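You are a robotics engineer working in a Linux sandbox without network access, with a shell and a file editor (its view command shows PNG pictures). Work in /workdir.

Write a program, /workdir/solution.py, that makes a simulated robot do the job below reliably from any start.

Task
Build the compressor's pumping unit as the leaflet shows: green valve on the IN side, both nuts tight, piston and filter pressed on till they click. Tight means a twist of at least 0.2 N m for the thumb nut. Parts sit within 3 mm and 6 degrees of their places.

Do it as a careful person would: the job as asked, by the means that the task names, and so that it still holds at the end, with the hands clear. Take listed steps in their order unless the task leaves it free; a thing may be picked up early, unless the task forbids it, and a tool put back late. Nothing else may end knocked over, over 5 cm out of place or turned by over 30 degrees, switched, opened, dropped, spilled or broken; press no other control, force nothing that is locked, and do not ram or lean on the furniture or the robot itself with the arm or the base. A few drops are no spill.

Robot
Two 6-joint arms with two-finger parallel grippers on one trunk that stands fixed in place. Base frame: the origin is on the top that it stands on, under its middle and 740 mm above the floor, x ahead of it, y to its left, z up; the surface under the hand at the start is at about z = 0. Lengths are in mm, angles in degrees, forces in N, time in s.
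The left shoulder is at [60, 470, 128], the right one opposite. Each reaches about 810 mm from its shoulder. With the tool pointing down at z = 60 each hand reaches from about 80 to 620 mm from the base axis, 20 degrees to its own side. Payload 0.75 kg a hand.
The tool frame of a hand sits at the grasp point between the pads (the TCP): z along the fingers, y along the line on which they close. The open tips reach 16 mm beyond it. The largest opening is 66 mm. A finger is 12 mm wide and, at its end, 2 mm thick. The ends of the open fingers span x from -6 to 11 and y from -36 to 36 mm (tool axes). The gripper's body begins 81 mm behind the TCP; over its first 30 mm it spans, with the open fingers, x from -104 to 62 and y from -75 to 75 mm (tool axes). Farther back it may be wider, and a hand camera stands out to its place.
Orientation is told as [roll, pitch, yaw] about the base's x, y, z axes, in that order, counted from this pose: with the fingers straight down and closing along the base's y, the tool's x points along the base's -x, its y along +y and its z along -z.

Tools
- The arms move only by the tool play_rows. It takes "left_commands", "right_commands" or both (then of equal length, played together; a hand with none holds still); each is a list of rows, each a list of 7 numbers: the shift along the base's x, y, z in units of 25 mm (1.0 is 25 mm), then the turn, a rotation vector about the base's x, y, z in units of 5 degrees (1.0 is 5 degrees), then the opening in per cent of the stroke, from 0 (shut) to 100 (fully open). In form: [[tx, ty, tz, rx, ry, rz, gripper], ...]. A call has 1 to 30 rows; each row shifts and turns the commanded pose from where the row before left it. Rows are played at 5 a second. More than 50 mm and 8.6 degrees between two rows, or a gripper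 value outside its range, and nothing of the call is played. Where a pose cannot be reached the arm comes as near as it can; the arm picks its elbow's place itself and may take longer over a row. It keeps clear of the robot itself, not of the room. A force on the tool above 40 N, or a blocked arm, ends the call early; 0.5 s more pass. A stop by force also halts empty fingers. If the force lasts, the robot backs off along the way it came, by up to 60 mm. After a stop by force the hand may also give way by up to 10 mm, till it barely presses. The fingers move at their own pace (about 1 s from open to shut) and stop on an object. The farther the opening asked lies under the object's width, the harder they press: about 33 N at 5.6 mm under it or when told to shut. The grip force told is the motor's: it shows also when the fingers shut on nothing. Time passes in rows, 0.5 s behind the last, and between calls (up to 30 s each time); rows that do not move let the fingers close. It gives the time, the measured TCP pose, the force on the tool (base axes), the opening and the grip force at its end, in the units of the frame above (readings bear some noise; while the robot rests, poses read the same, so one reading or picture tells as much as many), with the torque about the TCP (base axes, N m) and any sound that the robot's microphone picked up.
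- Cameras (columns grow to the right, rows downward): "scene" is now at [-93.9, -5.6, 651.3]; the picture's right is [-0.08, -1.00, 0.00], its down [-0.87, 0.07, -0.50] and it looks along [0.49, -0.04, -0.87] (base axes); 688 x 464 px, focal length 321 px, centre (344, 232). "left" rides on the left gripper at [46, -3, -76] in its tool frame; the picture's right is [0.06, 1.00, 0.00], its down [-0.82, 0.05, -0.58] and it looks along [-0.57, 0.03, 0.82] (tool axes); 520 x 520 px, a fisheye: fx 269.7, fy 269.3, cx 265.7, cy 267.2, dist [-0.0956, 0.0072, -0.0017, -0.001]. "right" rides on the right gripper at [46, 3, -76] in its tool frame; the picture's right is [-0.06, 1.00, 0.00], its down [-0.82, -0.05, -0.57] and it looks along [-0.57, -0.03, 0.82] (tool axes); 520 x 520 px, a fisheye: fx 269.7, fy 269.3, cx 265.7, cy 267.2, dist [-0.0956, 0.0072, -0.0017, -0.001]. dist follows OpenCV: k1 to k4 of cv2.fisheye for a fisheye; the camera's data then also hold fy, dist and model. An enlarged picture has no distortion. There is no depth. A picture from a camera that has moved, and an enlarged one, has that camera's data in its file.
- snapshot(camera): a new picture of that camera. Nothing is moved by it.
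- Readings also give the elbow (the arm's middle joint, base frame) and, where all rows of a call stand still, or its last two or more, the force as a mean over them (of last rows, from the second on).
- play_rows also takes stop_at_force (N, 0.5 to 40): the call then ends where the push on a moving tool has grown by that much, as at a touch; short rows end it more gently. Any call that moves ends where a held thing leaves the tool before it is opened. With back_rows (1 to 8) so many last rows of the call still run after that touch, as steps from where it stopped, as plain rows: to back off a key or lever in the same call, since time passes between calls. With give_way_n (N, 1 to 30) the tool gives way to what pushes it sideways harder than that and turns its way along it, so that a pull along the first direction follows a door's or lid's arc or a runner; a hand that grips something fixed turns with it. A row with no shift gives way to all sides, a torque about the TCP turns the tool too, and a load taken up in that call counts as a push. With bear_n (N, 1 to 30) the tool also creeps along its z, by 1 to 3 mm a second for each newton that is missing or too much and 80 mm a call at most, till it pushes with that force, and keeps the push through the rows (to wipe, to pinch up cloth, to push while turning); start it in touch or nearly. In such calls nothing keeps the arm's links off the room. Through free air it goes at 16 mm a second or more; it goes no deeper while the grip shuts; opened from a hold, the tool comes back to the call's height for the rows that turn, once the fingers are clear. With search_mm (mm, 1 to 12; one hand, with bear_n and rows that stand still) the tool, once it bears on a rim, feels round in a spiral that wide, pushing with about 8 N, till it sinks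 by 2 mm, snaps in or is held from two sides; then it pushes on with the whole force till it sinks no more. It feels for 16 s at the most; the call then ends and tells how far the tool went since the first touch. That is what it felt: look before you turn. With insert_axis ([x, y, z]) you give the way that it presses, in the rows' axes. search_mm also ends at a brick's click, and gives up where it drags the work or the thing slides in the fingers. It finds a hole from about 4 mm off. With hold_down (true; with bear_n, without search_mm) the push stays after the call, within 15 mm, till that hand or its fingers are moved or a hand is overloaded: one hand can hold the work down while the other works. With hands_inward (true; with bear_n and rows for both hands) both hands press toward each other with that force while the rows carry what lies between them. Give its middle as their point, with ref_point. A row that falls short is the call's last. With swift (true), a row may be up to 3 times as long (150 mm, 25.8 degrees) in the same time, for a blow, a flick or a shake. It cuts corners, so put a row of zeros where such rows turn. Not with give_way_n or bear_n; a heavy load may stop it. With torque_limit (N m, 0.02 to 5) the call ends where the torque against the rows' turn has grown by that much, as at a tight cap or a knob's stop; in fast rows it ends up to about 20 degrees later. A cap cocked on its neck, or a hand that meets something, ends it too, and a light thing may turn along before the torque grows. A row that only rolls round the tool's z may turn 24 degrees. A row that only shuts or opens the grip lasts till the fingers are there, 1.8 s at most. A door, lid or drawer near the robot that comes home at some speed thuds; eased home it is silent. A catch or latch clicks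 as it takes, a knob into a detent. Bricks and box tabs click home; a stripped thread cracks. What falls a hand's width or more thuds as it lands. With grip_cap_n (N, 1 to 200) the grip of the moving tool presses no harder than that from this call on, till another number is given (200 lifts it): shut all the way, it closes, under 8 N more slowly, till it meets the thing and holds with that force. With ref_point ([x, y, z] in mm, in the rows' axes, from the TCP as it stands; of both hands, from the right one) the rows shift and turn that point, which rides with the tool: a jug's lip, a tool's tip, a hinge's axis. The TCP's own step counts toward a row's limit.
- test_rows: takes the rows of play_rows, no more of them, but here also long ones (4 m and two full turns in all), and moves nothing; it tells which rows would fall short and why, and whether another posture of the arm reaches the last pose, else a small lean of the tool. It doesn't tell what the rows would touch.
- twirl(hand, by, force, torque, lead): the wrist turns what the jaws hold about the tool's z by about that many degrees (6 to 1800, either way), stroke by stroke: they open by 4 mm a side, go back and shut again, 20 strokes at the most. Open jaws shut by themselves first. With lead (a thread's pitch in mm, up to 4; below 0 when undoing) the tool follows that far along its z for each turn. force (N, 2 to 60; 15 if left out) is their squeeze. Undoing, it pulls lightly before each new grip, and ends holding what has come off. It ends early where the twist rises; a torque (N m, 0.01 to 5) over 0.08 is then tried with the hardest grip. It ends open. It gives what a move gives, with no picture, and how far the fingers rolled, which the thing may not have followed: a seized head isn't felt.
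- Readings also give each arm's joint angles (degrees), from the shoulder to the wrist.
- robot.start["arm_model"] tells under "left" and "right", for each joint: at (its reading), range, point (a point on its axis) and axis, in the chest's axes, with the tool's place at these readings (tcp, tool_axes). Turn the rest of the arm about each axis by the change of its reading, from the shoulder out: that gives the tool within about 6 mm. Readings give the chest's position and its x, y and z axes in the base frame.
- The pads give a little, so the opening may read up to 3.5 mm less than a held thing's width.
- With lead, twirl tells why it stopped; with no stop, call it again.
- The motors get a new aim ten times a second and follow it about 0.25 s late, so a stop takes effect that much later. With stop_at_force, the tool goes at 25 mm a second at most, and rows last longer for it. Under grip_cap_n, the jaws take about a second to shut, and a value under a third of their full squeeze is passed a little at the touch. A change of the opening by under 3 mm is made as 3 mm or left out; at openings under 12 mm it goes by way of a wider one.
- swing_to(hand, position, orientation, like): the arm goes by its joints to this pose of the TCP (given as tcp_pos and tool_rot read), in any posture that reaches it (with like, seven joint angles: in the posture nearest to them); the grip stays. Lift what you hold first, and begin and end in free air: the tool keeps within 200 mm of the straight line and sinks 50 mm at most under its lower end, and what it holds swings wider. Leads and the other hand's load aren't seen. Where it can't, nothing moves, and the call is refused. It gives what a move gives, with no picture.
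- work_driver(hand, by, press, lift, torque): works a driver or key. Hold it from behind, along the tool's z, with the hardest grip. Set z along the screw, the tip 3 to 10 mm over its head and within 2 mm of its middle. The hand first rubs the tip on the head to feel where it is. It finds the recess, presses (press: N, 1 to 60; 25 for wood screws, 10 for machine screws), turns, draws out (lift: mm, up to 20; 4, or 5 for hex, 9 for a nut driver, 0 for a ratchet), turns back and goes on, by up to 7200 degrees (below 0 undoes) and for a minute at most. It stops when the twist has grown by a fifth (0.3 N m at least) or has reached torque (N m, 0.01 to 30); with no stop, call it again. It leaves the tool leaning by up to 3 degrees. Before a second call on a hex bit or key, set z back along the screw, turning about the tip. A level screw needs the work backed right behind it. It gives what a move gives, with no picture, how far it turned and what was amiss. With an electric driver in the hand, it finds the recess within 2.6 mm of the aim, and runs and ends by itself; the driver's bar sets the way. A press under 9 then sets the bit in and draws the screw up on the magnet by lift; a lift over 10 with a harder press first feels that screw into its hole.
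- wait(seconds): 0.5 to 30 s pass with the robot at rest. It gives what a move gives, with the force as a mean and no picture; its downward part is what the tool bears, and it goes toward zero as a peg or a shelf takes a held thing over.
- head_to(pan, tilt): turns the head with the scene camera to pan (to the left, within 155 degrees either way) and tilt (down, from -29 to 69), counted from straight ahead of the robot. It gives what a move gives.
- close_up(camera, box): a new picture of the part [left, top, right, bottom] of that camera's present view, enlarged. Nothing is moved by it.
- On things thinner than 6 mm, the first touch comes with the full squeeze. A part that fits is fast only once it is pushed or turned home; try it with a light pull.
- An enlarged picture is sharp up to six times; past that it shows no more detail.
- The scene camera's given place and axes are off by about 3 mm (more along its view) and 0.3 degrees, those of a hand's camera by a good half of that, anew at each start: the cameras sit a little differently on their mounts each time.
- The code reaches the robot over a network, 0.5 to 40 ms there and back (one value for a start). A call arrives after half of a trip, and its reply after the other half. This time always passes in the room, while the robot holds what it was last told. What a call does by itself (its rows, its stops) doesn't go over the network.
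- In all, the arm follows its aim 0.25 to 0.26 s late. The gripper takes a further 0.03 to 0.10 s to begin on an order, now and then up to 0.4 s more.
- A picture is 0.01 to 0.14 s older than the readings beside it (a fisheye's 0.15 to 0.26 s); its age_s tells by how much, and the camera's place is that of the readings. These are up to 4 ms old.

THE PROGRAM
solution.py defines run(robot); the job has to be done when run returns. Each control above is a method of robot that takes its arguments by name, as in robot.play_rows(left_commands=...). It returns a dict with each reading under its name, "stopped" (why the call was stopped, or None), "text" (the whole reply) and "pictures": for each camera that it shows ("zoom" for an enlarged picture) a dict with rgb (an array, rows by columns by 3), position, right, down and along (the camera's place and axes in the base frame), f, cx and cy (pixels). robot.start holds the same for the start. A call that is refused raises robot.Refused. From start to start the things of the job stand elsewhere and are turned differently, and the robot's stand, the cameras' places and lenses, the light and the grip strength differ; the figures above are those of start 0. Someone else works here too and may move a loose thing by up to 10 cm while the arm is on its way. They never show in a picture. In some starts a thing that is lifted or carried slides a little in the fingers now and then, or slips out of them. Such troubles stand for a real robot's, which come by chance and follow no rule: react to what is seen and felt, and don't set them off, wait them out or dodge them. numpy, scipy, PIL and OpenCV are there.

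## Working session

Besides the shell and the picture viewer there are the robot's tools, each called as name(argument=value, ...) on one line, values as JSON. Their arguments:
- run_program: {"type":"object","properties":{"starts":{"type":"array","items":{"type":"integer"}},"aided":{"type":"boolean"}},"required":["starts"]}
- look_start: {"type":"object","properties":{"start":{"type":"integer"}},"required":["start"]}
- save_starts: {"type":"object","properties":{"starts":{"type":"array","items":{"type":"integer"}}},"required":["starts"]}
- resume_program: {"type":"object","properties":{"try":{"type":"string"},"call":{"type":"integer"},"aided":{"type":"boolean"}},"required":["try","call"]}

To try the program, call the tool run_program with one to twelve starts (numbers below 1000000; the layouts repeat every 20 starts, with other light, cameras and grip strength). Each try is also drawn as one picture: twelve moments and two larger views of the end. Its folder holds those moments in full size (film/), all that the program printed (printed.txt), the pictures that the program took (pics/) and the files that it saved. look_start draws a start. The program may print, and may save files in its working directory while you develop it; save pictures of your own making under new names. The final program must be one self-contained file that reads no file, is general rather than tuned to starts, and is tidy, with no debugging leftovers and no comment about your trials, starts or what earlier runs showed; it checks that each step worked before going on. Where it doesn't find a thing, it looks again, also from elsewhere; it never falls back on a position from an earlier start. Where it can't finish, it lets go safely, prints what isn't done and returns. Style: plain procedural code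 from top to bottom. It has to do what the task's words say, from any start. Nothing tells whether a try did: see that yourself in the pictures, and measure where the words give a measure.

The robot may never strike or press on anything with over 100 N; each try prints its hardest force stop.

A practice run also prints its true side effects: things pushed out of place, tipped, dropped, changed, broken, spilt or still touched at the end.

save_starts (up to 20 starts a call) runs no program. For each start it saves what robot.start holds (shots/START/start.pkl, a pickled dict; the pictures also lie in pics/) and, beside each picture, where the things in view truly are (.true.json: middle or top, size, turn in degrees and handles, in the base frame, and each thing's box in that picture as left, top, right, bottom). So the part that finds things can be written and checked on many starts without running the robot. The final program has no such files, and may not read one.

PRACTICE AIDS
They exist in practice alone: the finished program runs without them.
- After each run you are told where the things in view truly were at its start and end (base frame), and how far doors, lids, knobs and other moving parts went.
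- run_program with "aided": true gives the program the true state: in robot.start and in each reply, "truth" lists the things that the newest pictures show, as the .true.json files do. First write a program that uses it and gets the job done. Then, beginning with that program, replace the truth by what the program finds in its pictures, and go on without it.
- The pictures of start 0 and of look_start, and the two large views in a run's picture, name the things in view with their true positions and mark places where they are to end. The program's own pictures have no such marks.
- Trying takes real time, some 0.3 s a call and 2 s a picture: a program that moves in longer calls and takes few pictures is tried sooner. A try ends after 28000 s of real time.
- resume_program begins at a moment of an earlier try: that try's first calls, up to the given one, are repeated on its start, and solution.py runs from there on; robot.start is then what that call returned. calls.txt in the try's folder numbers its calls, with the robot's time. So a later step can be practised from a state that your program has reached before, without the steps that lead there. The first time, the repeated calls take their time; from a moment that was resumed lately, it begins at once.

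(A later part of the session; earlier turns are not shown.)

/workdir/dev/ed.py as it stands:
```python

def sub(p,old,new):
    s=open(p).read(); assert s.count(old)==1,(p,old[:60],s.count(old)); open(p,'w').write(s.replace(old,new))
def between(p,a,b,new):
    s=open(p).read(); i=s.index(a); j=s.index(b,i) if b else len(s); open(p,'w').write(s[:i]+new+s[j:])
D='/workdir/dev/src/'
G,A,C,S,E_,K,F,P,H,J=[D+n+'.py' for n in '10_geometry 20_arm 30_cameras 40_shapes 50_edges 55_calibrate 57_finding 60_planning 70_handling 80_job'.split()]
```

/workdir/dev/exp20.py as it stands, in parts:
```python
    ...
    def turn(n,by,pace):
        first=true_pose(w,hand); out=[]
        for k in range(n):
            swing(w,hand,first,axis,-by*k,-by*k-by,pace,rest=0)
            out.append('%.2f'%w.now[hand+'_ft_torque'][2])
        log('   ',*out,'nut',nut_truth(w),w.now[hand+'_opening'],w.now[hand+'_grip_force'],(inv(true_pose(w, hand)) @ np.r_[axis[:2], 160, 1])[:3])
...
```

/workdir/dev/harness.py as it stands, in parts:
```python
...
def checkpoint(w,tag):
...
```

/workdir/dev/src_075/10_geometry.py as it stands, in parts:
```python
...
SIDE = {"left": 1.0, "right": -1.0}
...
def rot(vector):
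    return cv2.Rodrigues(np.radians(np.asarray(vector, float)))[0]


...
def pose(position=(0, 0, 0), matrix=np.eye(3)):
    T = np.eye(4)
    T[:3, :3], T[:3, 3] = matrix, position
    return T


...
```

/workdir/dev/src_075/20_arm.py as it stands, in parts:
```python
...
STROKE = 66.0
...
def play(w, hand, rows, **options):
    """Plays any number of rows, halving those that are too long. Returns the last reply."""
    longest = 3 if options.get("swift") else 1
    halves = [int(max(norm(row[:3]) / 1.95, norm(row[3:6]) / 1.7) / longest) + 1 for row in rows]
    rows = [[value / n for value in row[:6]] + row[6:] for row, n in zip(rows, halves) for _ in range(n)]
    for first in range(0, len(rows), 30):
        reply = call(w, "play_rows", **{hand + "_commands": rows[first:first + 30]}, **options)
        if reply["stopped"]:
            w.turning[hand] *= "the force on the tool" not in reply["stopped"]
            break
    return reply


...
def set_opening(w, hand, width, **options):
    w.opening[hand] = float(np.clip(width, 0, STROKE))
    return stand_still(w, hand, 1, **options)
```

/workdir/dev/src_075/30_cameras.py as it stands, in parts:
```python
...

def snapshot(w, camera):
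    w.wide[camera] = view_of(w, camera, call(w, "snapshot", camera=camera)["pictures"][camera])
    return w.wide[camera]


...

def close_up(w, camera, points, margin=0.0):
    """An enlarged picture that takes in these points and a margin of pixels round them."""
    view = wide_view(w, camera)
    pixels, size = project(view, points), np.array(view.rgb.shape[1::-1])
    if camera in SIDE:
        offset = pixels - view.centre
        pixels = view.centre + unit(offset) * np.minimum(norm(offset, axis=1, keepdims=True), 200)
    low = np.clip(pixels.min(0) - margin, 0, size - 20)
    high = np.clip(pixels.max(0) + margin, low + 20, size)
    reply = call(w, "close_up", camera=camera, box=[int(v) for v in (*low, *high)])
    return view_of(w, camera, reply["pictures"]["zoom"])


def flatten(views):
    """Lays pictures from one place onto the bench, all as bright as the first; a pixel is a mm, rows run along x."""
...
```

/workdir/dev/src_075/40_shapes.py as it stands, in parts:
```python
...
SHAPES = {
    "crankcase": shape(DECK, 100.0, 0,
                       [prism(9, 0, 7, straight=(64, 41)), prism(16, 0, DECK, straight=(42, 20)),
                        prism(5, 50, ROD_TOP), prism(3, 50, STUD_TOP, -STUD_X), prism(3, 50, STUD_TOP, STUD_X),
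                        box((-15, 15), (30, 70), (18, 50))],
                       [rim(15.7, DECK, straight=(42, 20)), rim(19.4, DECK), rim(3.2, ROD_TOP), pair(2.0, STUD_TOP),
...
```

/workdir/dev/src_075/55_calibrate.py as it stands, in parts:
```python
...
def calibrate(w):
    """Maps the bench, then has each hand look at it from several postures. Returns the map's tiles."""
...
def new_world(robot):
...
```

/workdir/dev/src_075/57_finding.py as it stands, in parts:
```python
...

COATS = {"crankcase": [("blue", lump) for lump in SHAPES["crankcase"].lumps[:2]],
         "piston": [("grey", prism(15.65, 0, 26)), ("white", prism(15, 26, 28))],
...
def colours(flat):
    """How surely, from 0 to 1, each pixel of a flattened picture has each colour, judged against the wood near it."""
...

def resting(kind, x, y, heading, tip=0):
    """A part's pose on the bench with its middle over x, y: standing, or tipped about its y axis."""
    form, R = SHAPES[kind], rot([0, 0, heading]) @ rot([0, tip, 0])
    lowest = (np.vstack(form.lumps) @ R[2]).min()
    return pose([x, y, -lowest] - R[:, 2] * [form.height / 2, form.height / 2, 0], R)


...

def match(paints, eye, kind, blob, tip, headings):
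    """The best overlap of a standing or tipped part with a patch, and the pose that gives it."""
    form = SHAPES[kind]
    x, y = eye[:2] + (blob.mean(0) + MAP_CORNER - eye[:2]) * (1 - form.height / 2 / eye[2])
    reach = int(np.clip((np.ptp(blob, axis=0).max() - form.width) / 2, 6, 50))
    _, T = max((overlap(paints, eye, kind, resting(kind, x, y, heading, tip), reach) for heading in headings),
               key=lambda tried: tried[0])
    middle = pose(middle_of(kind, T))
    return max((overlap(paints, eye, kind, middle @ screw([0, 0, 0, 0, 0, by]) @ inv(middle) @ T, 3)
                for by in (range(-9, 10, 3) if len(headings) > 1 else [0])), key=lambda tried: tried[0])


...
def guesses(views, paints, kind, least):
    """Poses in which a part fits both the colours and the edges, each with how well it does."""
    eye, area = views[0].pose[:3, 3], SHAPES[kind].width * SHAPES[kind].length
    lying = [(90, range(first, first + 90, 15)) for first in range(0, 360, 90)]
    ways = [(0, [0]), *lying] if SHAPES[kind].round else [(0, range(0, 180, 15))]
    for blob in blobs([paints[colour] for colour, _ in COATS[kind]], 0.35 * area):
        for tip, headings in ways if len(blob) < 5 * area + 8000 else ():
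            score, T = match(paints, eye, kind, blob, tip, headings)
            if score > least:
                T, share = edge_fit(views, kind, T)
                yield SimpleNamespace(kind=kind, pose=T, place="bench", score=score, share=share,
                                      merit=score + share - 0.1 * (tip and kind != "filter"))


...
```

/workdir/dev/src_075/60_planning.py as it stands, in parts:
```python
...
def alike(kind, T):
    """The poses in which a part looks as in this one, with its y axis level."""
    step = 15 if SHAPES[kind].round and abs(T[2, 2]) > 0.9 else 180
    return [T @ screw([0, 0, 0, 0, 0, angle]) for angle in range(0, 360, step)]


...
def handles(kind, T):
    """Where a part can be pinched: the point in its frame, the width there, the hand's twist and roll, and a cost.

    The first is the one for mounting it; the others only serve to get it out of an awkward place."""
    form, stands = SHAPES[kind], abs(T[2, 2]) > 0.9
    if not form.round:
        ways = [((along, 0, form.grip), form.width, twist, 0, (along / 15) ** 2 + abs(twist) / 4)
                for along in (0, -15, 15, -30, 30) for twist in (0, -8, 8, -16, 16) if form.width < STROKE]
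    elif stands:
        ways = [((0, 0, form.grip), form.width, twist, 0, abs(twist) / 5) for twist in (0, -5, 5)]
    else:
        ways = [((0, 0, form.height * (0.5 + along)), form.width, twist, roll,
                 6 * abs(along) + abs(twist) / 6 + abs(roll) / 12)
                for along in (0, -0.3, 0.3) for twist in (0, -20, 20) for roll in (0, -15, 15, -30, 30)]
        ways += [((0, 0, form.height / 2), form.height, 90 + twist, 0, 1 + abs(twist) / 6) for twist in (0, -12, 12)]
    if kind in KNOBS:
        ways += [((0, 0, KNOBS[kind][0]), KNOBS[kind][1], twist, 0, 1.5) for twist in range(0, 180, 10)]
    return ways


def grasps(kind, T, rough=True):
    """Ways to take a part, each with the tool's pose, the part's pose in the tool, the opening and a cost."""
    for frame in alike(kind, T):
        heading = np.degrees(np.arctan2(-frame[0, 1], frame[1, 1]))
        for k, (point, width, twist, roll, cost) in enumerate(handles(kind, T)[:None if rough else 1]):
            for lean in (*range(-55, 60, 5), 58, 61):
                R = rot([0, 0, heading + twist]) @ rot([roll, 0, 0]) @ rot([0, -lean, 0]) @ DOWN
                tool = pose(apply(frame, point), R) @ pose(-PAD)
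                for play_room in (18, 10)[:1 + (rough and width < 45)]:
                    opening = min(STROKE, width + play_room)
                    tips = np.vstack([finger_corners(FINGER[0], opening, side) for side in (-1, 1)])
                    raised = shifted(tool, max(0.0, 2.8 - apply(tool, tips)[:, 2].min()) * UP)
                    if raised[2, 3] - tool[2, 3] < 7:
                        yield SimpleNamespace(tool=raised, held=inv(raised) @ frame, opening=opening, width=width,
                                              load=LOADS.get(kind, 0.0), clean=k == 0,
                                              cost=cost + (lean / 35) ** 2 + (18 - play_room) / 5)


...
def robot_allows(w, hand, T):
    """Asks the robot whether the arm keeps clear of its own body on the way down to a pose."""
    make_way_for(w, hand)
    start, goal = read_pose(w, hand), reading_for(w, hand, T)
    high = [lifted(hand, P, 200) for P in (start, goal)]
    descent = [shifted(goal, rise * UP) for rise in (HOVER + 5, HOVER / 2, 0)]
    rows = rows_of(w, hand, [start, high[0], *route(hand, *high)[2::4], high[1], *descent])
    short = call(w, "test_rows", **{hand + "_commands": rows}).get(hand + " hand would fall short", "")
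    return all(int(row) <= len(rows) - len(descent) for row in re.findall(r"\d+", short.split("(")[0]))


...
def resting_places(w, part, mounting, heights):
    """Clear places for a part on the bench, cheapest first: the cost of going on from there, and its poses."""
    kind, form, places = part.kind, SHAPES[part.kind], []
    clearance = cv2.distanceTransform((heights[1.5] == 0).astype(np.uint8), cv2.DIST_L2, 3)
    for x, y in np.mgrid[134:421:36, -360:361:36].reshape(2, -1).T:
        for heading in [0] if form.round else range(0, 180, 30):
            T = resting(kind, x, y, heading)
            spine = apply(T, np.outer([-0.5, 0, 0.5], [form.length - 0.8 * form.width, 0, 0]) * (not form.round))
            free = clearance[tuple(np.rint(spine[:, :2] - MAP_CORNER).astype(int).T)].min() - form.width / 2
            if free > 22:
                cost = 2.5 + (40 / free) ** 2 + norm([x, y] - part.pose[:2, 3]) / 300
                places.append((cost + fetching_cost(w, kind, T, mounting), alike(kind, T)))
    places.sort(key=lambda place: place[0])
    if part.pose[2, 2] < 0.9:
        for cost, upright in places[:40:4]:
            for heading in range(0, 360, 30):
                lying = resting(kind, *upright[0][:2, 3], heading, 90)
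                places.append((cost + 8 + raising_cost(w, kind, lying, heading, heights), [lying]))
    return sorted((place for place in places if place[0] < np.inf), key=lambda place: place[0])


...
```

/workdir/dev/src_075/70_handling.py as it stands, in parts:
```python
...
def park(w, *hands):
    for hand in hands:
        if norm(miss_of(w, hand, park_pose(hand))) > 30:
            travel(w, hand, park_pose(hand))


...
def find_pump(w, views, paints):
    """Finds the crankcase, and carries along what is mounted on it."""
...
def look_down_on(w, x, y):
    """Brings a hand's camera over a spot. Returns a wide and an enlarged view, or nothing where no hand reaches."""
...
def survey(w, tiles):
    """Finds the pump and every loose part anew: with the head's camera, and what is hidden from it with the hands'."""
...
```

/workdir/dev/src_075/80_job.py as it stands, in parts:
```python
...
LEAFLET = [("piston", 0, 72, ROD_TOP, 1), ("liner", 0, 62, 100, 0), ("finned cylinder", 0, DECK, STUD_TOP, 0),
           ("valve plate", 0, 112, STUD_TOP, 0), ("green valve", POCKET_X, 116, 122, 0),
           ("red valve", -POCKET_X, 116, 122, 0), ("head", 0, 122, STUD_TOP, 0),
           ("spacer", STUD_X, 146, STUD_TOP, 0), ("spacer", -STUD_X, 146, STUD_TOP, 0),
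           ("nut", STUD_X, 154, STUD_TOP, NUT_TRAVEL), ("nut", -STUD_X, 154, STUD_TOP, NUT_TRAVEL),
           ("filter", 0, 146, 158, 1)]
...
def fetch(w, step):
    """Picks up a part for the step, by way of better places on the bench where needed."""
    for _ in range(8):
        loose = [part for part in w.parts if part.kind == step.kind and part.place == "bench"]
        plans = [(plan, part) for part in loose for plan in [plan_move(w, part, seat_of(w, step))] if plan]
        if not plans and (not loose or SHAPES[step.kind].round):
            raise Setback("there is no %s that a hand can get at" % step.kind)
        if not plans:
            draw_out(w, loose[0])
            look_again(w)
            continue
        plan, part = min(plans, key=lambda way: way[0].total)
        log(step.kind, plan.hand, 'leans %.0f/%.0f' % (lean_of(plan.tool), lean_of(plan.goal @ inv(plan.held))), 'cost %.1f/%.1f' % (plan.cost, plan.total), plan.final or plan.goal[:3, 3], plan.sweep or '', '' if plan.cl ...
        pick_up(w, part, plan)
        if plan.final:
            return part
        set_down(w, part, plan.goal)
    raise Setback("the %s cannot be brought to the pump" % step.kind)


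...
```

```bash
cd /workdir; awk '$2>235 && $2<440' runs/075_start161/calls.txt | tr '\n' ';' | sed 's/ s / /g; s/play_rows/P/g; s/close_up/Z/g; s/snapshot/S/g; s/test_rows/T/g' | cut -c1-2500; echo; ls runs/075_start161/pics | grep png | tr '\n' ' ' | cut -c1-1800
```

```text
119 235.6 P;120 236.8 P;121 238.7 P;122 240.9 P;123 244.3 P;124 245.4 P;125 245.5 S;126 246.9 Z;127 247.0 Z;128 249.2 P;129 250.6 P;130 251.7 P;131 253.3 P;132 254.8 P;133 255.8 P;134 256.8 P;135 257.7 P;136 258.6 P;137 259.6 P;138 262.4 P;139 262.4 Z;140 264.3 T;141 266.3 P;142 268.8 P;143 268.9 S;144 269.7 Z;145 271.4 P;146 272.8 P;147 273.7 P;148 275.6 P;149 277.7 P;150 278.6 P;151 280.7 P;152 284.4 P;153 285.6 P;154 285.6 S;155 285.7 Z;156 285.7 Z;157 285.8 Z;158 285.8 Z;159 285.9 Z;160 285.9 Z;161 292.0 T;162 295.4 P;163 297.2 P;164 297.2 S;165 298.3 Z;166 300.9 T;167 305.5 P;168 308.3 P;169 308.3 S;170 309.3 Z;171 311.1 P;172 312.5 P;173 313.6 P;174 315.6 P;175 318.0 P;176 318.9 P;177 320.4 P;178 323.3 P;179 324.5 P;180 324.5 S;181 324.6 Z;182 324.6 Z;183 324.7 Z;184 324.7 Z;185 324.8 Z;186 324.8 Z;187 331.5 T;188 334.9 P;189 336.7 P;190 336.7 S;191 337.9 Z;192 339.1 T;193 340.9 P;194 342.0 P;195 342.1 S;196 343.2 Z;197 345.8 T;198 348.0 P;199 350.6 P;200 350.6 S;201 351.4 Z;202 352.3 P;203 355.1 P;204 357.5 P;205 358.6 P;206 358.7 S;207 358.7 Z;208 358.8 Z;209 358.8 Z;210 358.9 Z;211 358.9 Z;212 359.0 Z;213 365.6 T;214 369.1 P;215 370.8 P;216 370.9 S;217 372.1 Z;218 373.2 T;219 375.0 P;220 376.2 P;221 376.2 S;222 377.4 Z;223 380.2 T;224 384.8 P;225 387.6 P;226 387.6 S;227 388.7 Z;228 389.6 P;229 392.4 P;230 397.8 P;231 398.9 P;232 399.0 S;233 399.0 Z;234 399.1 Z;235 399.1 Z;236 399.2 Z;237 399.2 Z;238 399.3 Z;239 405.9 T;240 409.3 P;241 411.1 P;242 411.1 S;243 412.3 Z;244 413.4 T;245 415.2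 P;246 416.3 P;247 416.4 S;248 417.5 Z;249 418.3 T;250 420.1 P;251 421.2 P;252 421.3 S;253 422.4 Z;254 422.9 T;255 424.5 P;256 425.7 P;257 425.7 S;258 427.0 Z;259 427.8 T;260 429.4 P;261 430.5 P;262 430.6 S;263 431.6 Z;264 432.1 T;265 434.5 P;266 435.6 P;267 435.7 S;268 437.1 Z;269 439.0 P;

000_left.png 000_right.png 000_scene.png 005_scene.png 006_zoom.png 007_zoom.png 008_zoom.png 009_zoom.png 010_zoom.png 011_zoom.png 013_left.png 016_left.png 018_left.png 019_zoom.png 022_left.png 025_left.png 029_right.png 032_right.png 034_right.png 035_zoom.png 038_right.png 041_right.png 048_left.png 049_zoom.png 054_left.png 055_zoom.png 067_scene.png 068_zoom.png 069_zoom.png 070_zoom.png 071_zoom.png 072_zoom.png 073_zoom.png 078_left.png 079_zoom.png 084_left.png 085_zoom.png 093_zoom.png 110_left.png 111_zoom.png 120_left.png 121_zoom.png 122_zoom.png 133_zoom.png 137_left.png 138_zoom.png 148_left.png 149_zoom.png 150_zoom.png 163_zoom.png 167_left.png 168_zoom.png 179_scene.png 180_zoom.png 181_zoom.png 182_zoom.png 183_zoom.png 184_zoom.png 185_zoom.png 189_left.png 190_zoom.png 195_left.png 196_zoom.png 207_scene.png 208_zoom.png 209_zoom.png 210_zoom.png 211_zoom.png 212_zoom.png 213_zoom.png 217_left.png 218_zoom.png 223_left.png 224_zoom.png 228_left.png 229_zoom.png 234_scene.png 235_zoom.png 236_zoom.png 237_zoom.png 238_zoom.png 239_zoom.png 240_zoom.png 244_left.png 245_zoom.png 249_left.png 250_zoom.png 255_left.png 256_zoom.png 261_scene.png 262_zoom.png 263_zoom.png 264_zoom.png 265_zoom.png 266_zoom.png 267_zoom.png 271_left.png 272_zoom.png 276_left.png 277_zoom.png 282_left.png 283_zoom.png 287_left.png 288_zoom.png 292_left.png 293_zoom.png 297_left.png 298_zoom.png 306_right.png 307_zoom.png 314_left.png 315_zoom.png 323_right.png 324_zoom.png 328_right.png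 329_zoom.png 336_left.png 337_zoom.png 342_left.png 343_zoom.png 350_right.png 351_zoom.png 358_left.png 359_zoom.png 367_right.png 368_zoom.png 372_right.png 373_zoom.png 380_left.png 381_zoom.png 385_left.png 386_zoom.png 394_right.png 395_zoom.png 399_right.png 400_zoom.png 404_right.p
```

```bash
cd /workdir; python3 - <<'E'
from PIL import Image, ImageDraw
names=['167_left','168_zoom','189_left','190_zoom','195_left','196_zoom','217_left','218_zoom','223_left','224_zoom','228_left','229_zoom']
im=Image.new('RGB',(4*400,3*400))
for k,n in enumerate(names):
    p=Image.open('runs/075_start161/pics/%s.png'%n).convert('RGB'); p.thumbnail((400,400))
    p=p.point(lambda v:255*(v/255)**.6)
    ImageDraw.Draw(p).text((5,5),n,fill=(255,255,0)); im.paste(p,(400*(k%4),400*(k//4)))
im.save('/tmp/m161.jpg',quality=88)
E
```

```text
(no output)
```

View /tmp/m161.jpg

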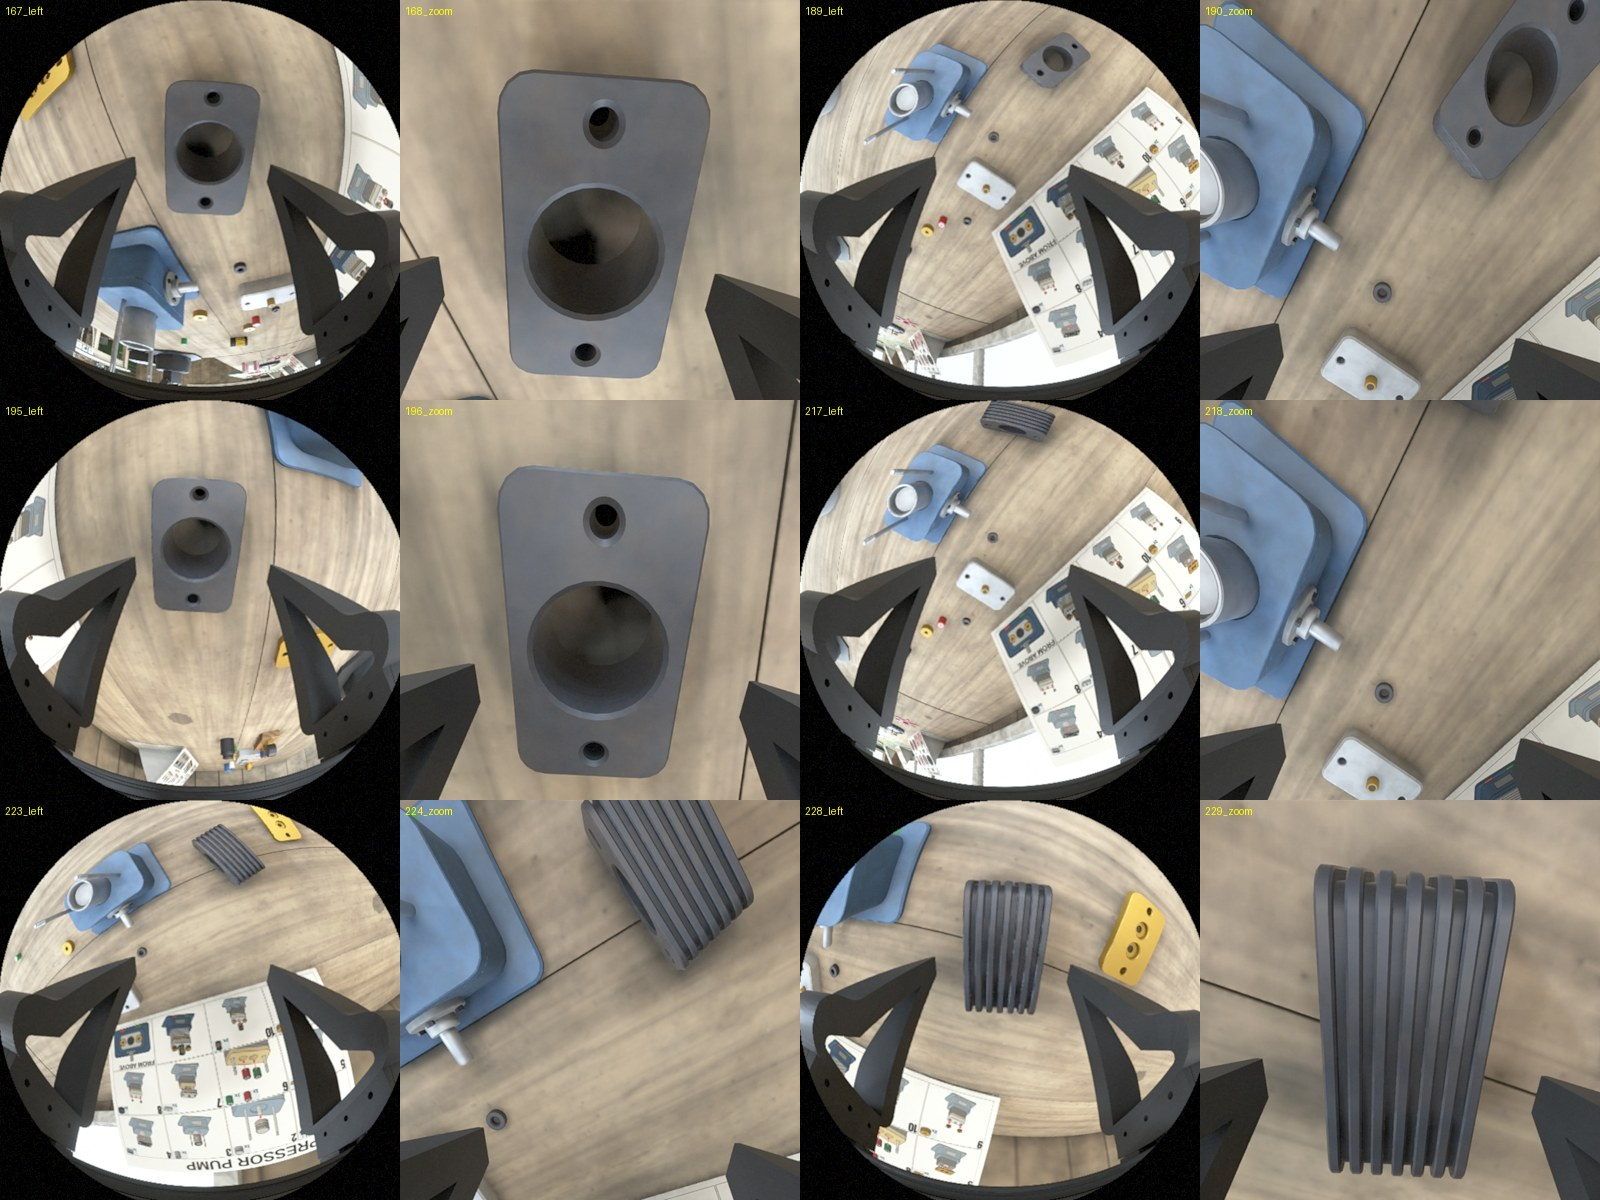

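```bash
cd /workdir; grep -H "left the tool" runs/0[3-7]*/printed.txt | sed -E 's/runs\///; s/\/printed.txt:Trouble with the / /; s/: stopped in row ([0-9]+).*/ r\1/' | tr '\n' ';'; echo; grep -l "Not done" runs/0[5-7]*/printed.txt | tr '\n' ' '; echo; ls runs | sed 's/_start.*//' | sort | uniq -c | awk '$2>="045"{printf "%s:%s ",$2,$1}'
```

```text
038_start47 head r7;039_start55 valve plate r5;039_start59 finned cylinder r7;045_start54 nut r7;052_start71 finned cylinder r14;052_start71 nut r1;052_start78 piston r7;052_start78 valve plate r7;052_start78 valve plate r7;059_start62 nut r5;059_start65 valve plate r4;059_start73 nut r5;063_start101 spacer r3;063_start101 nut r5;063_start103 valve plate r4;063_start104 piston r5;063_start104 finned cylinder r4;063_start104 head r5;067_start101 nut r5;072_start125 finned cylinder r11;072_start128 nut r6;074_start146 valve plate r7;074_start146 valve plate r3;075_start160 valve plate r7;075_start161 piston r6;075_start161 finned cylinder r5;075_start161 finned cylinder r6;075_start167 nut r7;075_start169 nut r6;
runs/052_start64/printed.txt runs/052_start78/printed.txt runs/059_start96/printed.txt runs/063_start101/printed.txt runs/063_start116/printed.txt runs/066_start101/printed.txt runs/067_start101/printed.txt runs/075_start161/printed.txt 
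045:9 046:1 047:1 048:1 049:1 050:1 051:1 052:10 053:1 054:1 055:1 056:1 057:1 058:1 059:10 060:1 061:1 062:1 063:12 064:1 065:1 066:1 067:1 068:1 069:1 070:1 071:1 072:12 073:1 074:12 075:12 
```

```bash
cd /workdir; cat dev/src/50_edges.py; cat dev/tblock.py | head -40; cat dev/truthw.py | head -50
```

```text
# ---------------------------------------------------------------- fitting shapes to a picture's edges


def visible_edges(view, things, blockers=()):
    """Points and directions of the edges of (shape, pose) pairs that the view shows."""
    eye, edges, solids = view.pose[:3, 3], [], []
    for part, T in things:
        lines, local_eye = [part.rims], apply(inv(T), eye)
        for radius, low, high, x in part.walls:
            dx, dy = local_eye[:2] - [x, 0]
            spread = np.arccos(min(1.0, radius / np.hypot(dx, dy)))
            for a in np.arctan2(dy, dx) + np.array([-spread, spread]) if spread > 0.8 else []:
                ends = np.array([[x + radius * np.cos(a), radius * np.sin(a), z] for z in (low, high)])
                lines.append(trace(ends, int(np.clip((high - low) / 3, 3, 25))))
        lines = np.vstack(lines)
        edges.append(np.hstack([apply(T, lines[:, :3]), lines[:, 3:] @ T[:3, :3].T]))
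        solids += placed_solids(part.solids, T)
    edges = np.vstack(edges)
    fingers = [hull(apply(view.tool, lump)) for lump in finger_lumps(view.opening)] if view.hand else []
    points = edges[:, :3]
    clear = ~hidden(points, eye, solids, -0.4) & ~hidden(points, eye, [*blockers, *fingers], 1.0)
    return edges[clear & in_picture(view, project(view, points), 6)]


def edges_in_picture(view, edges, frame):
    """Each edge's pixel, the ways along and across it, and how far a screw in the frame moves it across."""
    points = edges[:, :3]
    pixels = project(view, points)
    along = unit(project(view, points + 0.1 * edges[:, 3:]) - pixels)
    across = along[:, ::-1] * [1, -1]
    moved = [project(view, apply(frame @ screw(0.05 * k) @ inv(frame), points)) for k in np.eye(6)]
    return pixels, along, across, np.column_stack([((to - pixels) * across).sum(1) / 0.05 for to in moved])


def edge_profiles(view, edges, frame, reach):
    """Edge strength across each edge, by half pixels, and how a screw in the frame moves the edge."""
    if not hasattr(view, "smooth"):
        image = view.rgb.astype(np.float32)
        view.smooth, view.level = blur(image, 0.9), blur(image.mean(2), 3) + 15
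    pixels, along, across, slope = edges_in_picture(view, edges, frame)
    offsets = np.arange(-2 * reach - 1, 2 * reach + 2) / 2
    grid = (pixels[:, None] + offsets[:, None] * across[:, None]).astype(np.float32)
    colour = np.mean([cv2.remap(view.smooth, grid + np.float32(d * along[:, None]), None, cv2.INTER_LINEAR,
                                borderMode=cv2.BORDER_REPLICATE) for d in (-1.5, 0, 1.5)], axis=0)
    level = cv2.remap(view.level, grid, None, cv2.INTER_LINEAR, borderMode=cv2.BORDER_REPLICATE)
    return norm(colour[:, 2:] - colour[:, :-2], axis=2) / level[:, 1:-1], slope


def edge_peaks(strength):
    """The strength, from 0 to 1, of the local peaks in each profile, and where they lie in pixels."""
    before, at, after = strength[:, :-2], strength[:, 1:-1], strength[:, 2:]
    peak = np.where((at > before) & (at >= after), np.clip((at - 0.025) / 0.1, 0, 1) ** 0.5, 0)
    middle = at.shape[1] // 2
    return peak, (np.arange(at.shape[1]) - middle + np.clip(peak_offset(before, at, after), -1, 1)) / 2


def fit_edges(view, edges, frame, spread):
    """Moves the edges by a screw in the frame, of about this spread, till they lie on the picture's.

    Returns the motion and the share of the edges that the picture confirms."""
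    if len(edges) < 20:
        return np.eye(4), 0.0
    spread, x = np.asarray(spread, float) + 1e-6, np.zeros(6)
    scale = np.median(norm(project(view, edges[:, :3] + view.pose[:3, 0]) - project(view, edges[:, :3]), axis=1))
    rows, random = np.arange(len(edges)), np.random.default_rng(0)

    def measure(reach):
        T = frame @ screw(x) @ inv(frame)
        moved = np.hstack([apply(T, edges[:, :3]), edges[:, 3:] @ T[:3, :3].T])
        strength, slope = edge_profiles(view, moved, frame, reach)
        return *edge_peaks(strength), slope

    widest = np.percentile(norm(measure(2)[2] * spread, axis=1), 90)
    for share, softness in ((1.3, 0.3), (0.5, 0.22), (0.2, 0.15)):
        peak, _, slope = measure(int(np.clip(3 * share * widest, 6, 90)))
        sigma = 2 * max(softness * scale, 0.12 * share * widest, 0.8)
        field = np.minimum(gaussian_filter1d(peak, sigma, mode="constant") * sigma * 2.5, 1.0)
        trials = np.vstack([np.zeros(6), random.normal(size=(2500, 6)) * spread * share])
        index = np.rint(2 * trials @ slope.T).astype(int) + field.shape[1] // 2
        score = field[rows, np.clip(index, 0, field.shape[1] - 1)].mean(1)
        x = x + trials[np.argmax(score - 0.004 * (((x + trials) / spread) ** 2).sum(1))]
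    for gate in np.maximum(np.array([0.5, 0.35, 0.25, 0.2, 0.2]) * scale, [2.0, 1.5, 1.2, 1.0, 1.0]):
        peak, where, slope = measure(int(3 * gate) + 2)
        pull = peak * np.exp(-0.5 * (where / gate) ** 2)
        best = pull.argmax(1)
        weight, miss = pull[rows, best], where[rows, best]
        normal = slope.T * weight / (2 * gate) ** 2
        x = x + np.linalg.solve(normal @ slope + np.diag(spread ** -2), normal @ miss - x / spread ** 2)
    return frame @ screw(x) @ inv(frame), float(np.mean(weight > 0.25))


def refit(view, things, frame, spread, blockers=()):
    """Fits (shape, pose) pairs to a view as one body, from near by, then from farther off. Returns motion and share."""
    fits = []
    for widening in (1, 3):
        total = np.eye(4)
        for scale in (widening, 0.35):
            edges = visible_edges(view, [(form, total @ T) for form, T in things], blockers)
            motion, share = fit_edges(view, edges, frame, scale * np.array(spread))
            total = motion @ total
        fits.append((total, share - 0.02 * widening))
        if share > 0.85:
            break
    total = max(fits, key=lambda fit: fit[1])[0]; T = things[0][1]  #D
    keep(view, visible_edges(view, [(form, total @ T) for form, T in things], blockers)); log('  fit', [k for k in SHAPES if SHAPES[k] is things[0][0]][0], (total @ T - T)[:3, 3], rotvec(total[:3, :3]), [round(f[1], 2) for f in fits], len(edges))  #D
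    return max(fits, key=lambda fit: fit[1])


from lib import *
import time
exec(open('truthw.py').read())
L=pickle.load(open('layouts.pkl','rb'))
import lib; lib.log=print; lib.robot_allows=robot_allows=lambda *a:True
def tau(w,h,T,load): return shoulder_torque(h,T,joints_for(w,h,T),load)
for s in map(int,sys.argv[1:]):
    w=SimpleNamespace(setbacks=[],error={h:np.zeros(18) for h in SIDE}); parts_from_truth(w,L[s],s); t0=time.time()
    for k,z in (('piston',72),('liner',62)):
        part=[p for p in w.parts if p.kind==k][0]; part.pose=w.crankcase.pose@pose([0,0,z]); part.place='pump'
    k='finned cylinder'; part=[p for p in w.parts if p.kind==k][0]; seat=w.crankcase.pose@pose([0,0,66]); o=str(part.pose[:2,3].astype(int))
    for i in range(4):
        p=plan_move(w,part,seat)
        if p is None: o+='NONE'; break
        G=p.goal@inv(p.held); rise=116 if p.final else 45
        o+=' %s%d/%d%s t%.1f/%.1f/%.1f c%.1f'%(p.hand[0].upper(),round(lean_of(p.tool)),round(lean_of(G)),'' if p.clean else '~',tau(w,p.hand,p.tool,6.2),tau(w,p.hand,G,6.2),tau(w,p.hand,shifted(G,rise*UP),6.2),p.total)
        part.pose=p.goal
        if p.final: break
        o+=' > %s'%p.goal[:2,3].astype(int)
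    print(s,w.crankcase.pose[:2,3].astype(int),o,'%.0fs'%(time.time()-t0),flush=True)
KIND={'cylinder liner':'liner','finned cylinder':'finned cylinder','valve plate':'valve plate','inlet valve':'green valve','outlet valve':'red valve','cylinder head':'head','black spacer':'spacer','piston':'piston','thumb nut':'nut','intake filter':'filter'}
CRANK={10:(230,-120),12:(180,-20),16:(180,-20),18:(230,-120)}
EASEL={10:(540,-100,-88),12:(510,-76,-93),16:(490,-20,-90),18:(540,-130,-88)}
def parts_from_truth(w,truth,layout=None):
    w.parts=[]; c=CRANK.get(layout); e=EASEL.get(layout)
    for t in truth:
        if t['name']=='pump crankcase': c=t['centre'][:2]
        if t['name']=='leaflet': e=(*t['centre'][:2],t['yaw'])
        if t['name'] in KIND:
            k=KIND[t['name']]; lying=45<t['tilt']<135
            w.parts.append(SimpleNamespace(kind=k,pose=resting(k,*t['centre'][:2],t['yaw']+(FILTER_TURN if lying else 0),90 if lying else 0),place='bench'))
    w.crankcase=SimpleNamespace(kind='crankcase',pose=pose([c[0]-10,c[1],0],rot([0,0,-90])),place='pump'); w.parts.append(w.crankcase)
    T=pose([*e[:2],0],rot([0,0,e[2]+90]))@pose([-97,0,0]); w.clutter=np.zeros(MAP_SIZE,bool); w.easel=w.furniture=[apply(T, box((z / 2 - 4, 200), (-212, 212), (0, z + 10))) for z in range(0, 270, 10)]
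FILTER_TURN=180
```

```bash
cd /workdir; cat dev/lib.py dev/build.sh; cat dev/t5.py | head -30; sed -n 1,400p dev/src/30_cameras.py | sed -n 1,120p; cat runs/075_start161/pics/229_zoom.json
```

```text
import glob as _g
for _f in sorted(_g.glob('/workdir/dev/src/[1-8]*.py')): exec(compile(open(_f).read(),_f,'exec'))
import pickle,glob,sys,json,os
from util import montage,loadpic
np.set_printoptions(precision=2,suppress=True,linewidth=170)
def draw(view,edges,T=np.eye(4),col=(255,0,255),im=None,gamma=0.65):
    if im is None: im=np.ascontiguousarray((255*(view.rgb/255.)**gamma).astype(np.uint8))
    for p in project(view,apply(T,edges[:,:3])): cv2.circle(im,(int(p[0]*16),int(p[1]*16)),14,col,-1,cv2.LINE_AA,4)
    return im
#!/bin/bash
cd /workdir; cat dev/src/[1-8]*.py dev/harness.py ${1:+dev/$1} > solution.py; python3 -m py_compile solution.py
from lib import *
def load(s): return pickle.load(open(glob.glob('/workdir/runs/03[12]_start%d/data.pkl'%(20+s))[0],'rb'))
if __name__=='__main__':
    ims=[]
    for s in map(int,sys.argv[1:]):
        d=load(s); f=flatten(d['tiles']); ims.append(f.rgb[::-1,::-1])
    cv2.imwrite('/tmp/m.png',np.vstack(ims)[...,::-1])
# ---------------------------------------------------------------- cameras

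MAP_CORNER, MAP_SIZE = np.array([-130, -620]), (740, 1240)


def view_of(w, camera, picture):
    """A picture with its camera's true pose."""
    u, _, v = np.linalg.svd(np.column_stack([picture[k] for k in ("right", "down", "along")]))
    given = pose(picture["position"], u @ v)
    view = SimpleNamespace(rgb=picture["rgb"], given=given, pose=given, dist=picture.get("dist"),
                           focal=np.array([picture["f"], picture.get("fy", picture["f"])]),
                           centre=np.array([picture["cx"], picture["cy"]]) - 0.5, hand=None)
    if camera in SIDE:
        view.hand, view.joints, view.opening = camera, read_joints(w, camera), w.now[camera + "_opening"]
        w.camera_on_tool.setdefault(camera, inv(read_pose(w, camera)) @ given)
        view.read_tool = given @ inv(w.camera_on_tool[camera])
        set_true_pose(w, view)
    else:
        view.pose = tweaked(given, w.error["scene"])
    return view


def set_true_pose(w, view):
    error = w.error[view.hand]
    fix = correction(view.hand, view.joints, error)
    view.pose, view.tool = fix @ view.given @ screw(error[12:]), fix @ view.read_tool


def project(view, points):
    p = (np.asarray(points, float) - view.pose[:3, 3]) @ view.pose[:3, :3]
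    if view.dist is None:
        return view.centre + view.focal * p[..., :2] / np.maximum(p[..., 2:], 1e-3)
    r = norm(p[..., :2], axis=-1, keepdims=True) + 1e-9
    theta = np.arctan2(r, p[..., 2:])
    bent = theta * np.polyval([*view.dist[::-1], 1], np.minimum(theta, 1.3) ** 2)
    return view.centre + view.focal * p[..., :2] * bent / r


def in_picture(view, pixels, margin=2):
    height, width = view.rgb.shape[:2]
    inside = np.all((pixels >= margin) & (pixels <= np.array([width, height]) - 1 - margin), axis=-1)
    if view.dist is not None:
        inside &= norm(pixels - view.centre, axis=-1) < 252 - margin
    return inside


def snapshot(w, camera):
    w.wide[camera] = view_of(w, camera, call(w, "snapshot", camera=camera)["pictures"][camera])
    return w.wide[camera]


def wide_view(w, camera):
    """The camera's whole view as it stands now, without a new picture."""
    view = SimpleNamespace(**vars(w.wide[camera]))
    if camera in SIDE:
        view.pose = true_pose(w, camera) @ w.camera_on_tool[camera] @ screw(w.error[camera][12:])
    return view


def close_up(w, camera, points, margin=0.0):
    """An enlarged picture that takes in these points and a margin of pixels round them."""
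    view = wide_view(w, camera)
    pixels, size = project(view, points), np.array(view.rgb.shape[1::-1])
    if camera in SIDE:
        offset = pixels - view.centre
        pixels = view.centre + unit(offset) * np.minimum(norm(offset, axis=1, keepdims=True), 200)
    low = np.clip(pixels.min(0) - margin, 0, size - 20)
    high = np.clip(pixels.max(0) + margin, low + 20, size)
    reply = call(w, "close_up", camera=camera, box=[int(v) for v in (*low, *high)])
    return view_of(w, camera, reply["pictures"]["zoom"])


def flatten(views):
    """Lays pictures from one place onto the bench, all as bright as the first; a pixel is a mm, rows run along x."""
    x, y = np.meshgrid(*(MAP_CORNER[k] + np.arange(MAP_SIZE[k]) for k in (0, 1)), indexing="ij")
    grid = np.dstack([x, y, 0 * x])
    rgb, seen = np.zeros((*MAP_SIZE, 3), np.float32), np.zeros(MAP_SIZE, bool)
    for view in views:
        pixels = project(view, grid).astype(np.float32)
        inside, image = in_picture(view, pixels), cv2.remap(view.rgb, pixels, None, cv2.INTER_LINEAR)
        gain = np.median((rgb[inside & seen] + 1) / (image[inside & seen] + 1.0), axis=0) if seen.any() else 1
        rgb[inside] = gain * image[inside]
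        seen |= inside
    eye = views[0].pose[:3, 3]
    if views[0].hand:
        seen &= np.hypot(x - eye[0], y - eye[1]) < 1.3 * eye[2]
    return SimpleNamespace(rgb=rgb, seen=seen, eye=eye)


def bench_tiles(w):
    """The head camera's whole view and enlarged tiles that cover the bench."""
    view = snapshot(w, "scene")
    outline = project(view, [[x, y, 0] for x in (-90, 570) for y in (-540, 540)])
    size = np.array(view.rgb.shape[1::-1])
    low, high = np.maximum(outline.min(0), 0), np.minimum(outline.max(0), size)
    tile = (high - low) / [3, 2]
    tiles = [view]
    for cell in np.ndindex(3, 2):
        box = [*np.maximum(low + tile * cell - 3, 0), *np.minimum(low + tile * cell + tile + 3, size)]
        reply = call(w, "close_up", camera="scene", box=[int(v) for v in box])
        tiles.append(view_of(w, "scene", reply["pictures"]["zoom"]))
    return tiles


# ---------------------------------------------------------------- calibration on the wood's grain

ERROR_SPREAD = np.array([2, 0.7, 0.7, 3, 2, 3] + [4, 4, 4, 0.4, 0.4, 0.5] + [1.5, 1.5, 3, 0.2, 0.2, 0.2])


def blur(image, sigma):
    return cv2.GaussianBlur(image, (0, 0), sigma)


def tones(rgb):
    """Log brightness, redness against blue, and greenness against both."""
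    r, g, b = np.moveaxis(np.log(rgb.astype(np.float32) + 4), -1, 0)
    return np.dstack([(r + g + b) / 3, r - b, g - (r + b) / 2])


def wood_tone(tone, seen):
{"position": [264.8, 231.2, 162.4], "right": [-0.3393, 0.9407, -0.0088], "down": [0.7874, 0.2891, 0.5444], "along": [0.5147, 0.1778, -0.8387], "f": 518.5, "cx": 267.6, "cy": 467.9, "age_s": 0.237}
```

```bash
cd /workdir; cat dev/src/55_calibrate.py; sed -n 120,229p dev/src/30_cameras.py | grep -n "^def \|^[A-Z]" ; cat dev/expH.py
```

```text
# ---------------------------------------------------------------- calibration

TOUR = [((280, 330, 200), 0, 0), ((290, 150, 230), -90, 20), ((170, 210, 200), -150, 0),
        ((230, 70, 230), -60, -10), ((250, 290, 130), 20, 0)]


def park_pose(hand):
    return tool_pose([260, 470 * SIDE[hand], 290], 0)


def measure_mount(w, hand):
    """Finds the camera's place on the hand from the outline of the open fingers."""
    edges = []
    for side in (-1, 1):
        tip, root = (finger_corners(section, w.now[hand + "_opening"], side) for section in FINGER[:2])
        upper = tip + 0.55 * (root - tip)
        edges += [trace([upper[3], tip[3]], 25), trace([tip[2], tip[0]], 14), trace([tip[0], upper[0]], 25)]
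    edges = np.vstack(edges)
    view = close_up(w, hand, apply(true_pose(w, hand), edges[edges[:, 2] > 2, :3]), 8)
    view.pose = inv(view.tool) @ view.pose
    motion, share = fit_edges(view, edges[in_picture(view, project(view, edges[:, :3]), 6)], np.eye(4),
                              [2, 2, 3, 0, 0, 0])
    if share > 0.85:
        w.mount[hand] = w.error[hand][12:15] - motion[:3, 3] @ view.pose[:3, :3]


def calibrate(w):
    """Maps the bench, then has each hand look at it from several postures. Returns the map's tiles."""
    for hand in SIDE:
        move(w, hand, park_pose(hand))
    call(w, "head_to", pan=0, tilt=62)
    tiles = bench_tiles(w)
    w.grain = grain(flatten(tiles))
    for hand, s in SIDE.items():
        for (x, y, z), yaw, lean in TOUR:
            move(w, hand, *(tool_pose([x, s * y, h], s * yaw, lean) for h in (max(z, 210), z)), rest=2)
            sight(w, hand)
            if hand not in w.mount and len(w.sightings[hand]) >= 3:
                measure_mount(w, hand)
        move(w, hand, shifted(true_pose(w, hand), 100 * UP), park_pose(hand))
    fit_head_camera(w, tiles)
    return tiles


def new_world(robot):
    w = SimpleNamespace(robot=robot, now=robot.start, opening={hand: STROKE for hand in SIDE},
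                        error={"left": np.zeros(18), "right": np.zeros(18), "scene": np.zeros(6)},
                        turning={hand: np.zeros(6) for hand in SIDE},
                        sightings={hand: [] for hand in SIDE}, mount={}, camera_on_tool={}, wide={},
                        grain=None, parts=[], crankcase=None, inlet_side=0, easel=[], clutter=np.zeros(MAP_SIZE, bool),
                        refuted=[], setbacks=[], clicks=0)
    for camera, picture in robot.start["pictures"].items():
        w.wide[camera] = view_of(w, camera, picture)
    return w


1:def wood_tone(tone, seen):
6:def grain(flat):
16:def grain_matches(w, view, reach):
34:def peak_offset(before, at, after):
38:def bench_points(eye, points, tweak):
44:def tweaked(T, tweak):
48:def locate_camera(w, view, reaches):
70:def error_misses(w, hand, error, head_tweak=np.zeros(6), newest=1.0):
83:def sight(w, hand):
95:def fit_head_camera(w, tiles):
def run(robot):
    w=restore(robot,'/workdir/runs/072_start130/cp_8.pkl')
    import sys
    h=min(SIDE,key=lambda h:w.now[h+'_opening']); w.opening[h]=26-9
    T=true_pose(w,h); axis=apply(T,PAD); a=0; high=0
    snapshot(w,h)
    while a<330 and high<8:
        r=swing(w,h,T,axis,-a,-a-4,0.5 if high else 2,rest=0); a+=4
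        nut=min((x for x in r.get('truth',[]) if 'nut' in x['name']),key=lambda x:norm(np.array(x['centre'])-axis),default=None)
        head=[x['yaw'] for x in r.get('truth',[]) if 'head' in x['name']]
        log(a,round(r[h+'_ft_torque'][2],3),nut and (nut['yaw'],nut['foot_top_z']),head)
        high+=r[h+'_ft_torque'][2]>0.12
```

```bash
cd /workdir; python3 - <<'E'
exec(open('/workdir/dev/ed.py').read())
sub(F,'''def resting(kind, x, y, heading, tip=0):
    """A part's pose on the bench with its middle over x, y: standing, or tipped about its y axis."""
    form, R = SHAPES[kind], rot([0, 0, heading]) @ rot([0, tip, 0])
''','''def resting(kind, x, y, heading, fall=STANDING):
    """A part's pose on the bench with its middle over x, y: standing, or fallen by this turn."""
    form, R = SHAPES[kind], rot([0, 0, heading]) @ rot(fall)
''')
sub(F,'''COATS = {"crankcase"''','''STANDING, TIPPED, ON_ITS_SIDE = (0, 0, 0), (0, 90, 0), (90, 0, 0)
COATS = {"crankcase"''')
sub(F,'''def match(paints, eye, kind, blob, tip, headings):
    """The best overlap of a standing or tipped part''','''def match(paints, eye, kind, blob, fall, headings):
    """The best overlap of a standing or fallen part''')
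sub(F,"resting(kind, x, y, heading, tip), reach)","resting(kind, x, y, heading, fall), reach)")
sub(F,'''    lying = [(90, range(first, first + 90, 15)) for first in range(0, 360, 90)]
    ways = [(0, [0]), *lying] if SHAPES[kind].round else [(0, range(0, 180, 15))]
''','''    if SHAPES[kind].round:
        ways = [(STANDING, [0])] + [(TIPPED, range(first, first + 90, 15)) for first in range(0, 360, 90)]
    else:
        falls = (STANDING, TIPPED, ON_ITS_SIDE) if kind == "finned cylinder" else (STANDING,)
        ways = [(fall, range(0, 180, 15)) for fall in falls]
''')
sub(F,'''        for tip, headings in ways if len(blob) < 5 * area + 8000 else ():
            score, T = match(paints, eye, kind, blob, tip, headings)
''','''        for fall, headings in ways if len(blob) < 5 * area + 8000 else ():
            score, T = match(paints, eye, kind, blob, fall, headings)
''')
sub(F,'0.1 * (tip and kind != "filter")','0.1 * (fall != STANDING and kind != "filter")')
sub(P,"resting(kind, *upright[0][:2, 3], heading, 90)","resting(kind, *upright[0][:2, 3], heading, TIPPED)")
sub(P,'''    if not form.round:
        ways = [((along, 0, form.grip)''','''    if abs(T[2, 1]) > 0.9:
        ways = [((0, 0, form.height / 2), form.height, twist, 0, 0) for twist in (0, 180)]
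    elif not form.round:
        ways = [((along, 0, form.grip)''')
sub(P,'''        heading = np.degrees(np.arctan2(-frame[0, 1], frame[1, 1]))
''','''        across = max(frame[:2, 1], frame[:2, 2] / 2, key=norm)
        heading = np.degrees(np.arctan2(-across[0], across[1]))
''')
sub(P,'"""The poses in which a part looks as in this one, with its y axis level."""','"""The poses in which a part looks as in this one. A round part\'s y axis stays level."""')
sub(J,"if not plans and (not loose or SHAPES[step.kind].round):","if not plans and (not loose or SHAPES[step.kind].round or loose[0].pose[2, 2] < 0.9):")
E
grep -n "resting(" dev/src/*.py | cut -c1-160
cat > dev/expI.py <<'E'
def run(robot):
    w = new_world(robot)
    w.steps = [SimpleNamespace(kind=kind, x=x, z=z, entry=entry, rest=rest, part=None) for kind, x, z, entry, rest in LEAFLET]
    for h in SIDE: set_opening(w,h,STROKE)
    tiles=calibrate(w)
    views=[look_down_on(w,306,243),look_down_on(w,380,150)]
    park(w,*SIDE)
    pickle.dump((tiles,views),open('data.pkl','wb'))
    w.parts=[]; w.pump_seen=False
    paints=colours(flatten(tiles)); find_pump(w,tiles,paints)
    for step in w.steps[:2]:
        step.part=SimpleNamespace(kind=step.kind,place='pump',pose=w.crankcase.pose@pose([0,0,step.z])); w.parts.append(step.part)
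    survey(w,tiles)
    checkpoint(w,'cal')
E
dev/build.sh expI.py; sed -n 176,181p runs/075_start161/calls.txt
```

```text
dev/src/57_finding.py:70:def resting(kind, x, y, heading, fall=STANDING):
dev/src/57_finding.py:109:    _, T = max((overlap(paints, eye, kind, resting(kind, x, y, heading, fall), reach) for heading in headings),
dev/src/60_planning.py:173:    ways = [grasp for grasp in grasps(kind, resting(kind, 0, 0, 0), rough=False) if grasp.tool[1, 1] > 0.999]
dev/src/60_planning.py:238:            T = resting(kind, x, y, heading)
dev/src/60_planning.py:248:                lying = resting(kind, *upright[0][:2, 3], heading, TIPPED)
dev/src/60_planning.py:255:    upright, costs = resting(kind, *middle_of(kind, lying)[:2], heading), [np.inf]
dev/src/60_planning.py:265:def best_resting(w, hand, grasp, places, heights, bound=np.inf):
dev/src/60_planning.py:290:        other_cost, place = best_resting(w, pick.hand, pick, places, heights, cost)
dev/src/70_handling.py:335:    place = best_resting(w, part.plan.hand, part.plan, places, heights)[1]
176 318.9 s play_rows
177 320.4 s play_rows
178 323.3 s play_rows
179 324.5 s play_rows
180 324.5 s snapshot
181 324.6 s close_up
```

resume_program(try="075_start161", call=179)

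```text
start 161: the program ran to its end; ended at 408 s after 54 calls; force stops 0; side effects: none; picture: runs/076_start161/film.png
truly, at the start (base frame, mm): cylinder liner middle [87.0, 198.0, 25.0], turned -176.0 degrees; finned cylinder middle [393.0, 225.0, 23.0], turned -110.0 degrees; valve plate middle [258.0, 354.0, 5.0], turned 2.0 degrees; inlet valve middle [202.0, -225.0, 10.0], turned 93.0 degrees; outlet valve middle [391.0, -127.0, 10.0], turned -68.0 degrees; cylinder head middle [420.0, -8.0, 18.0], turned 176.0 degrees; black spacer middle [432.0, -102.0, 4.0], turned -64.0 degrees; black spacer middle [387.0, 61.0, 4.0], turned 120.0 degrees; piston middle [423.0, 367.0, 14.0], turned 152.0 degrees; thumb nut middle [298.0, -59.0, 7.0], turned 39.0 degrees; thumb nut middle [374.0, -171.0, 7.0], turned -155.0 degrees; intake filter middle [337.0, -260.0, 15.0], turned 168.0 degrees; pump crankcase middle [280.0, 80.0, 81.0], turned -90.0 degrees; leaflet middle [605.0, 98.0, 133.0], turned -97.0 degrees
truly, at the end (base frame, mm): cylinder liner middle [270.0, 80.0, 87.0], turned 95.0 degrees; finned cylinder middle [306.0, 243.0, 26.0], turned 16.0 degrees; valve plate middle [258.0, 354.0, 5.0], turned 2.0 degrees; inlet valve middle [202.0, -225.0, 10.0], turned 93.0 degrees; outlet valve middle [391.0, -127.0, 10.0], turned -68.0 degrees; cylinder head middle [420.0, -8.0, 18.0], turned 176.0 degrees; black spacer middle [432.0, -102.0, 4.0], turned -64.0 degrees; black spacer middle [387.0, 61.0, 4.0], turned 120.0 degrees; piston middle [270.0, 80.0, 86.0], turned 97.0 degrees; thumb nut middle [298.0, -59.0, 7.0], turned 39.0 degrees; thumb nut middle [374.0, -171.0, 7.0], turned -155.0 degrees; intake filter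 middle [337.0, -260.0, 15.0], turned 168.0 degrees; pump crankcase middle [280.0, 80.0, 81.0], turned -90.0 degrees; leaflet middle [605.0, 98.0, 133.0], turned -97.0 degrees
```

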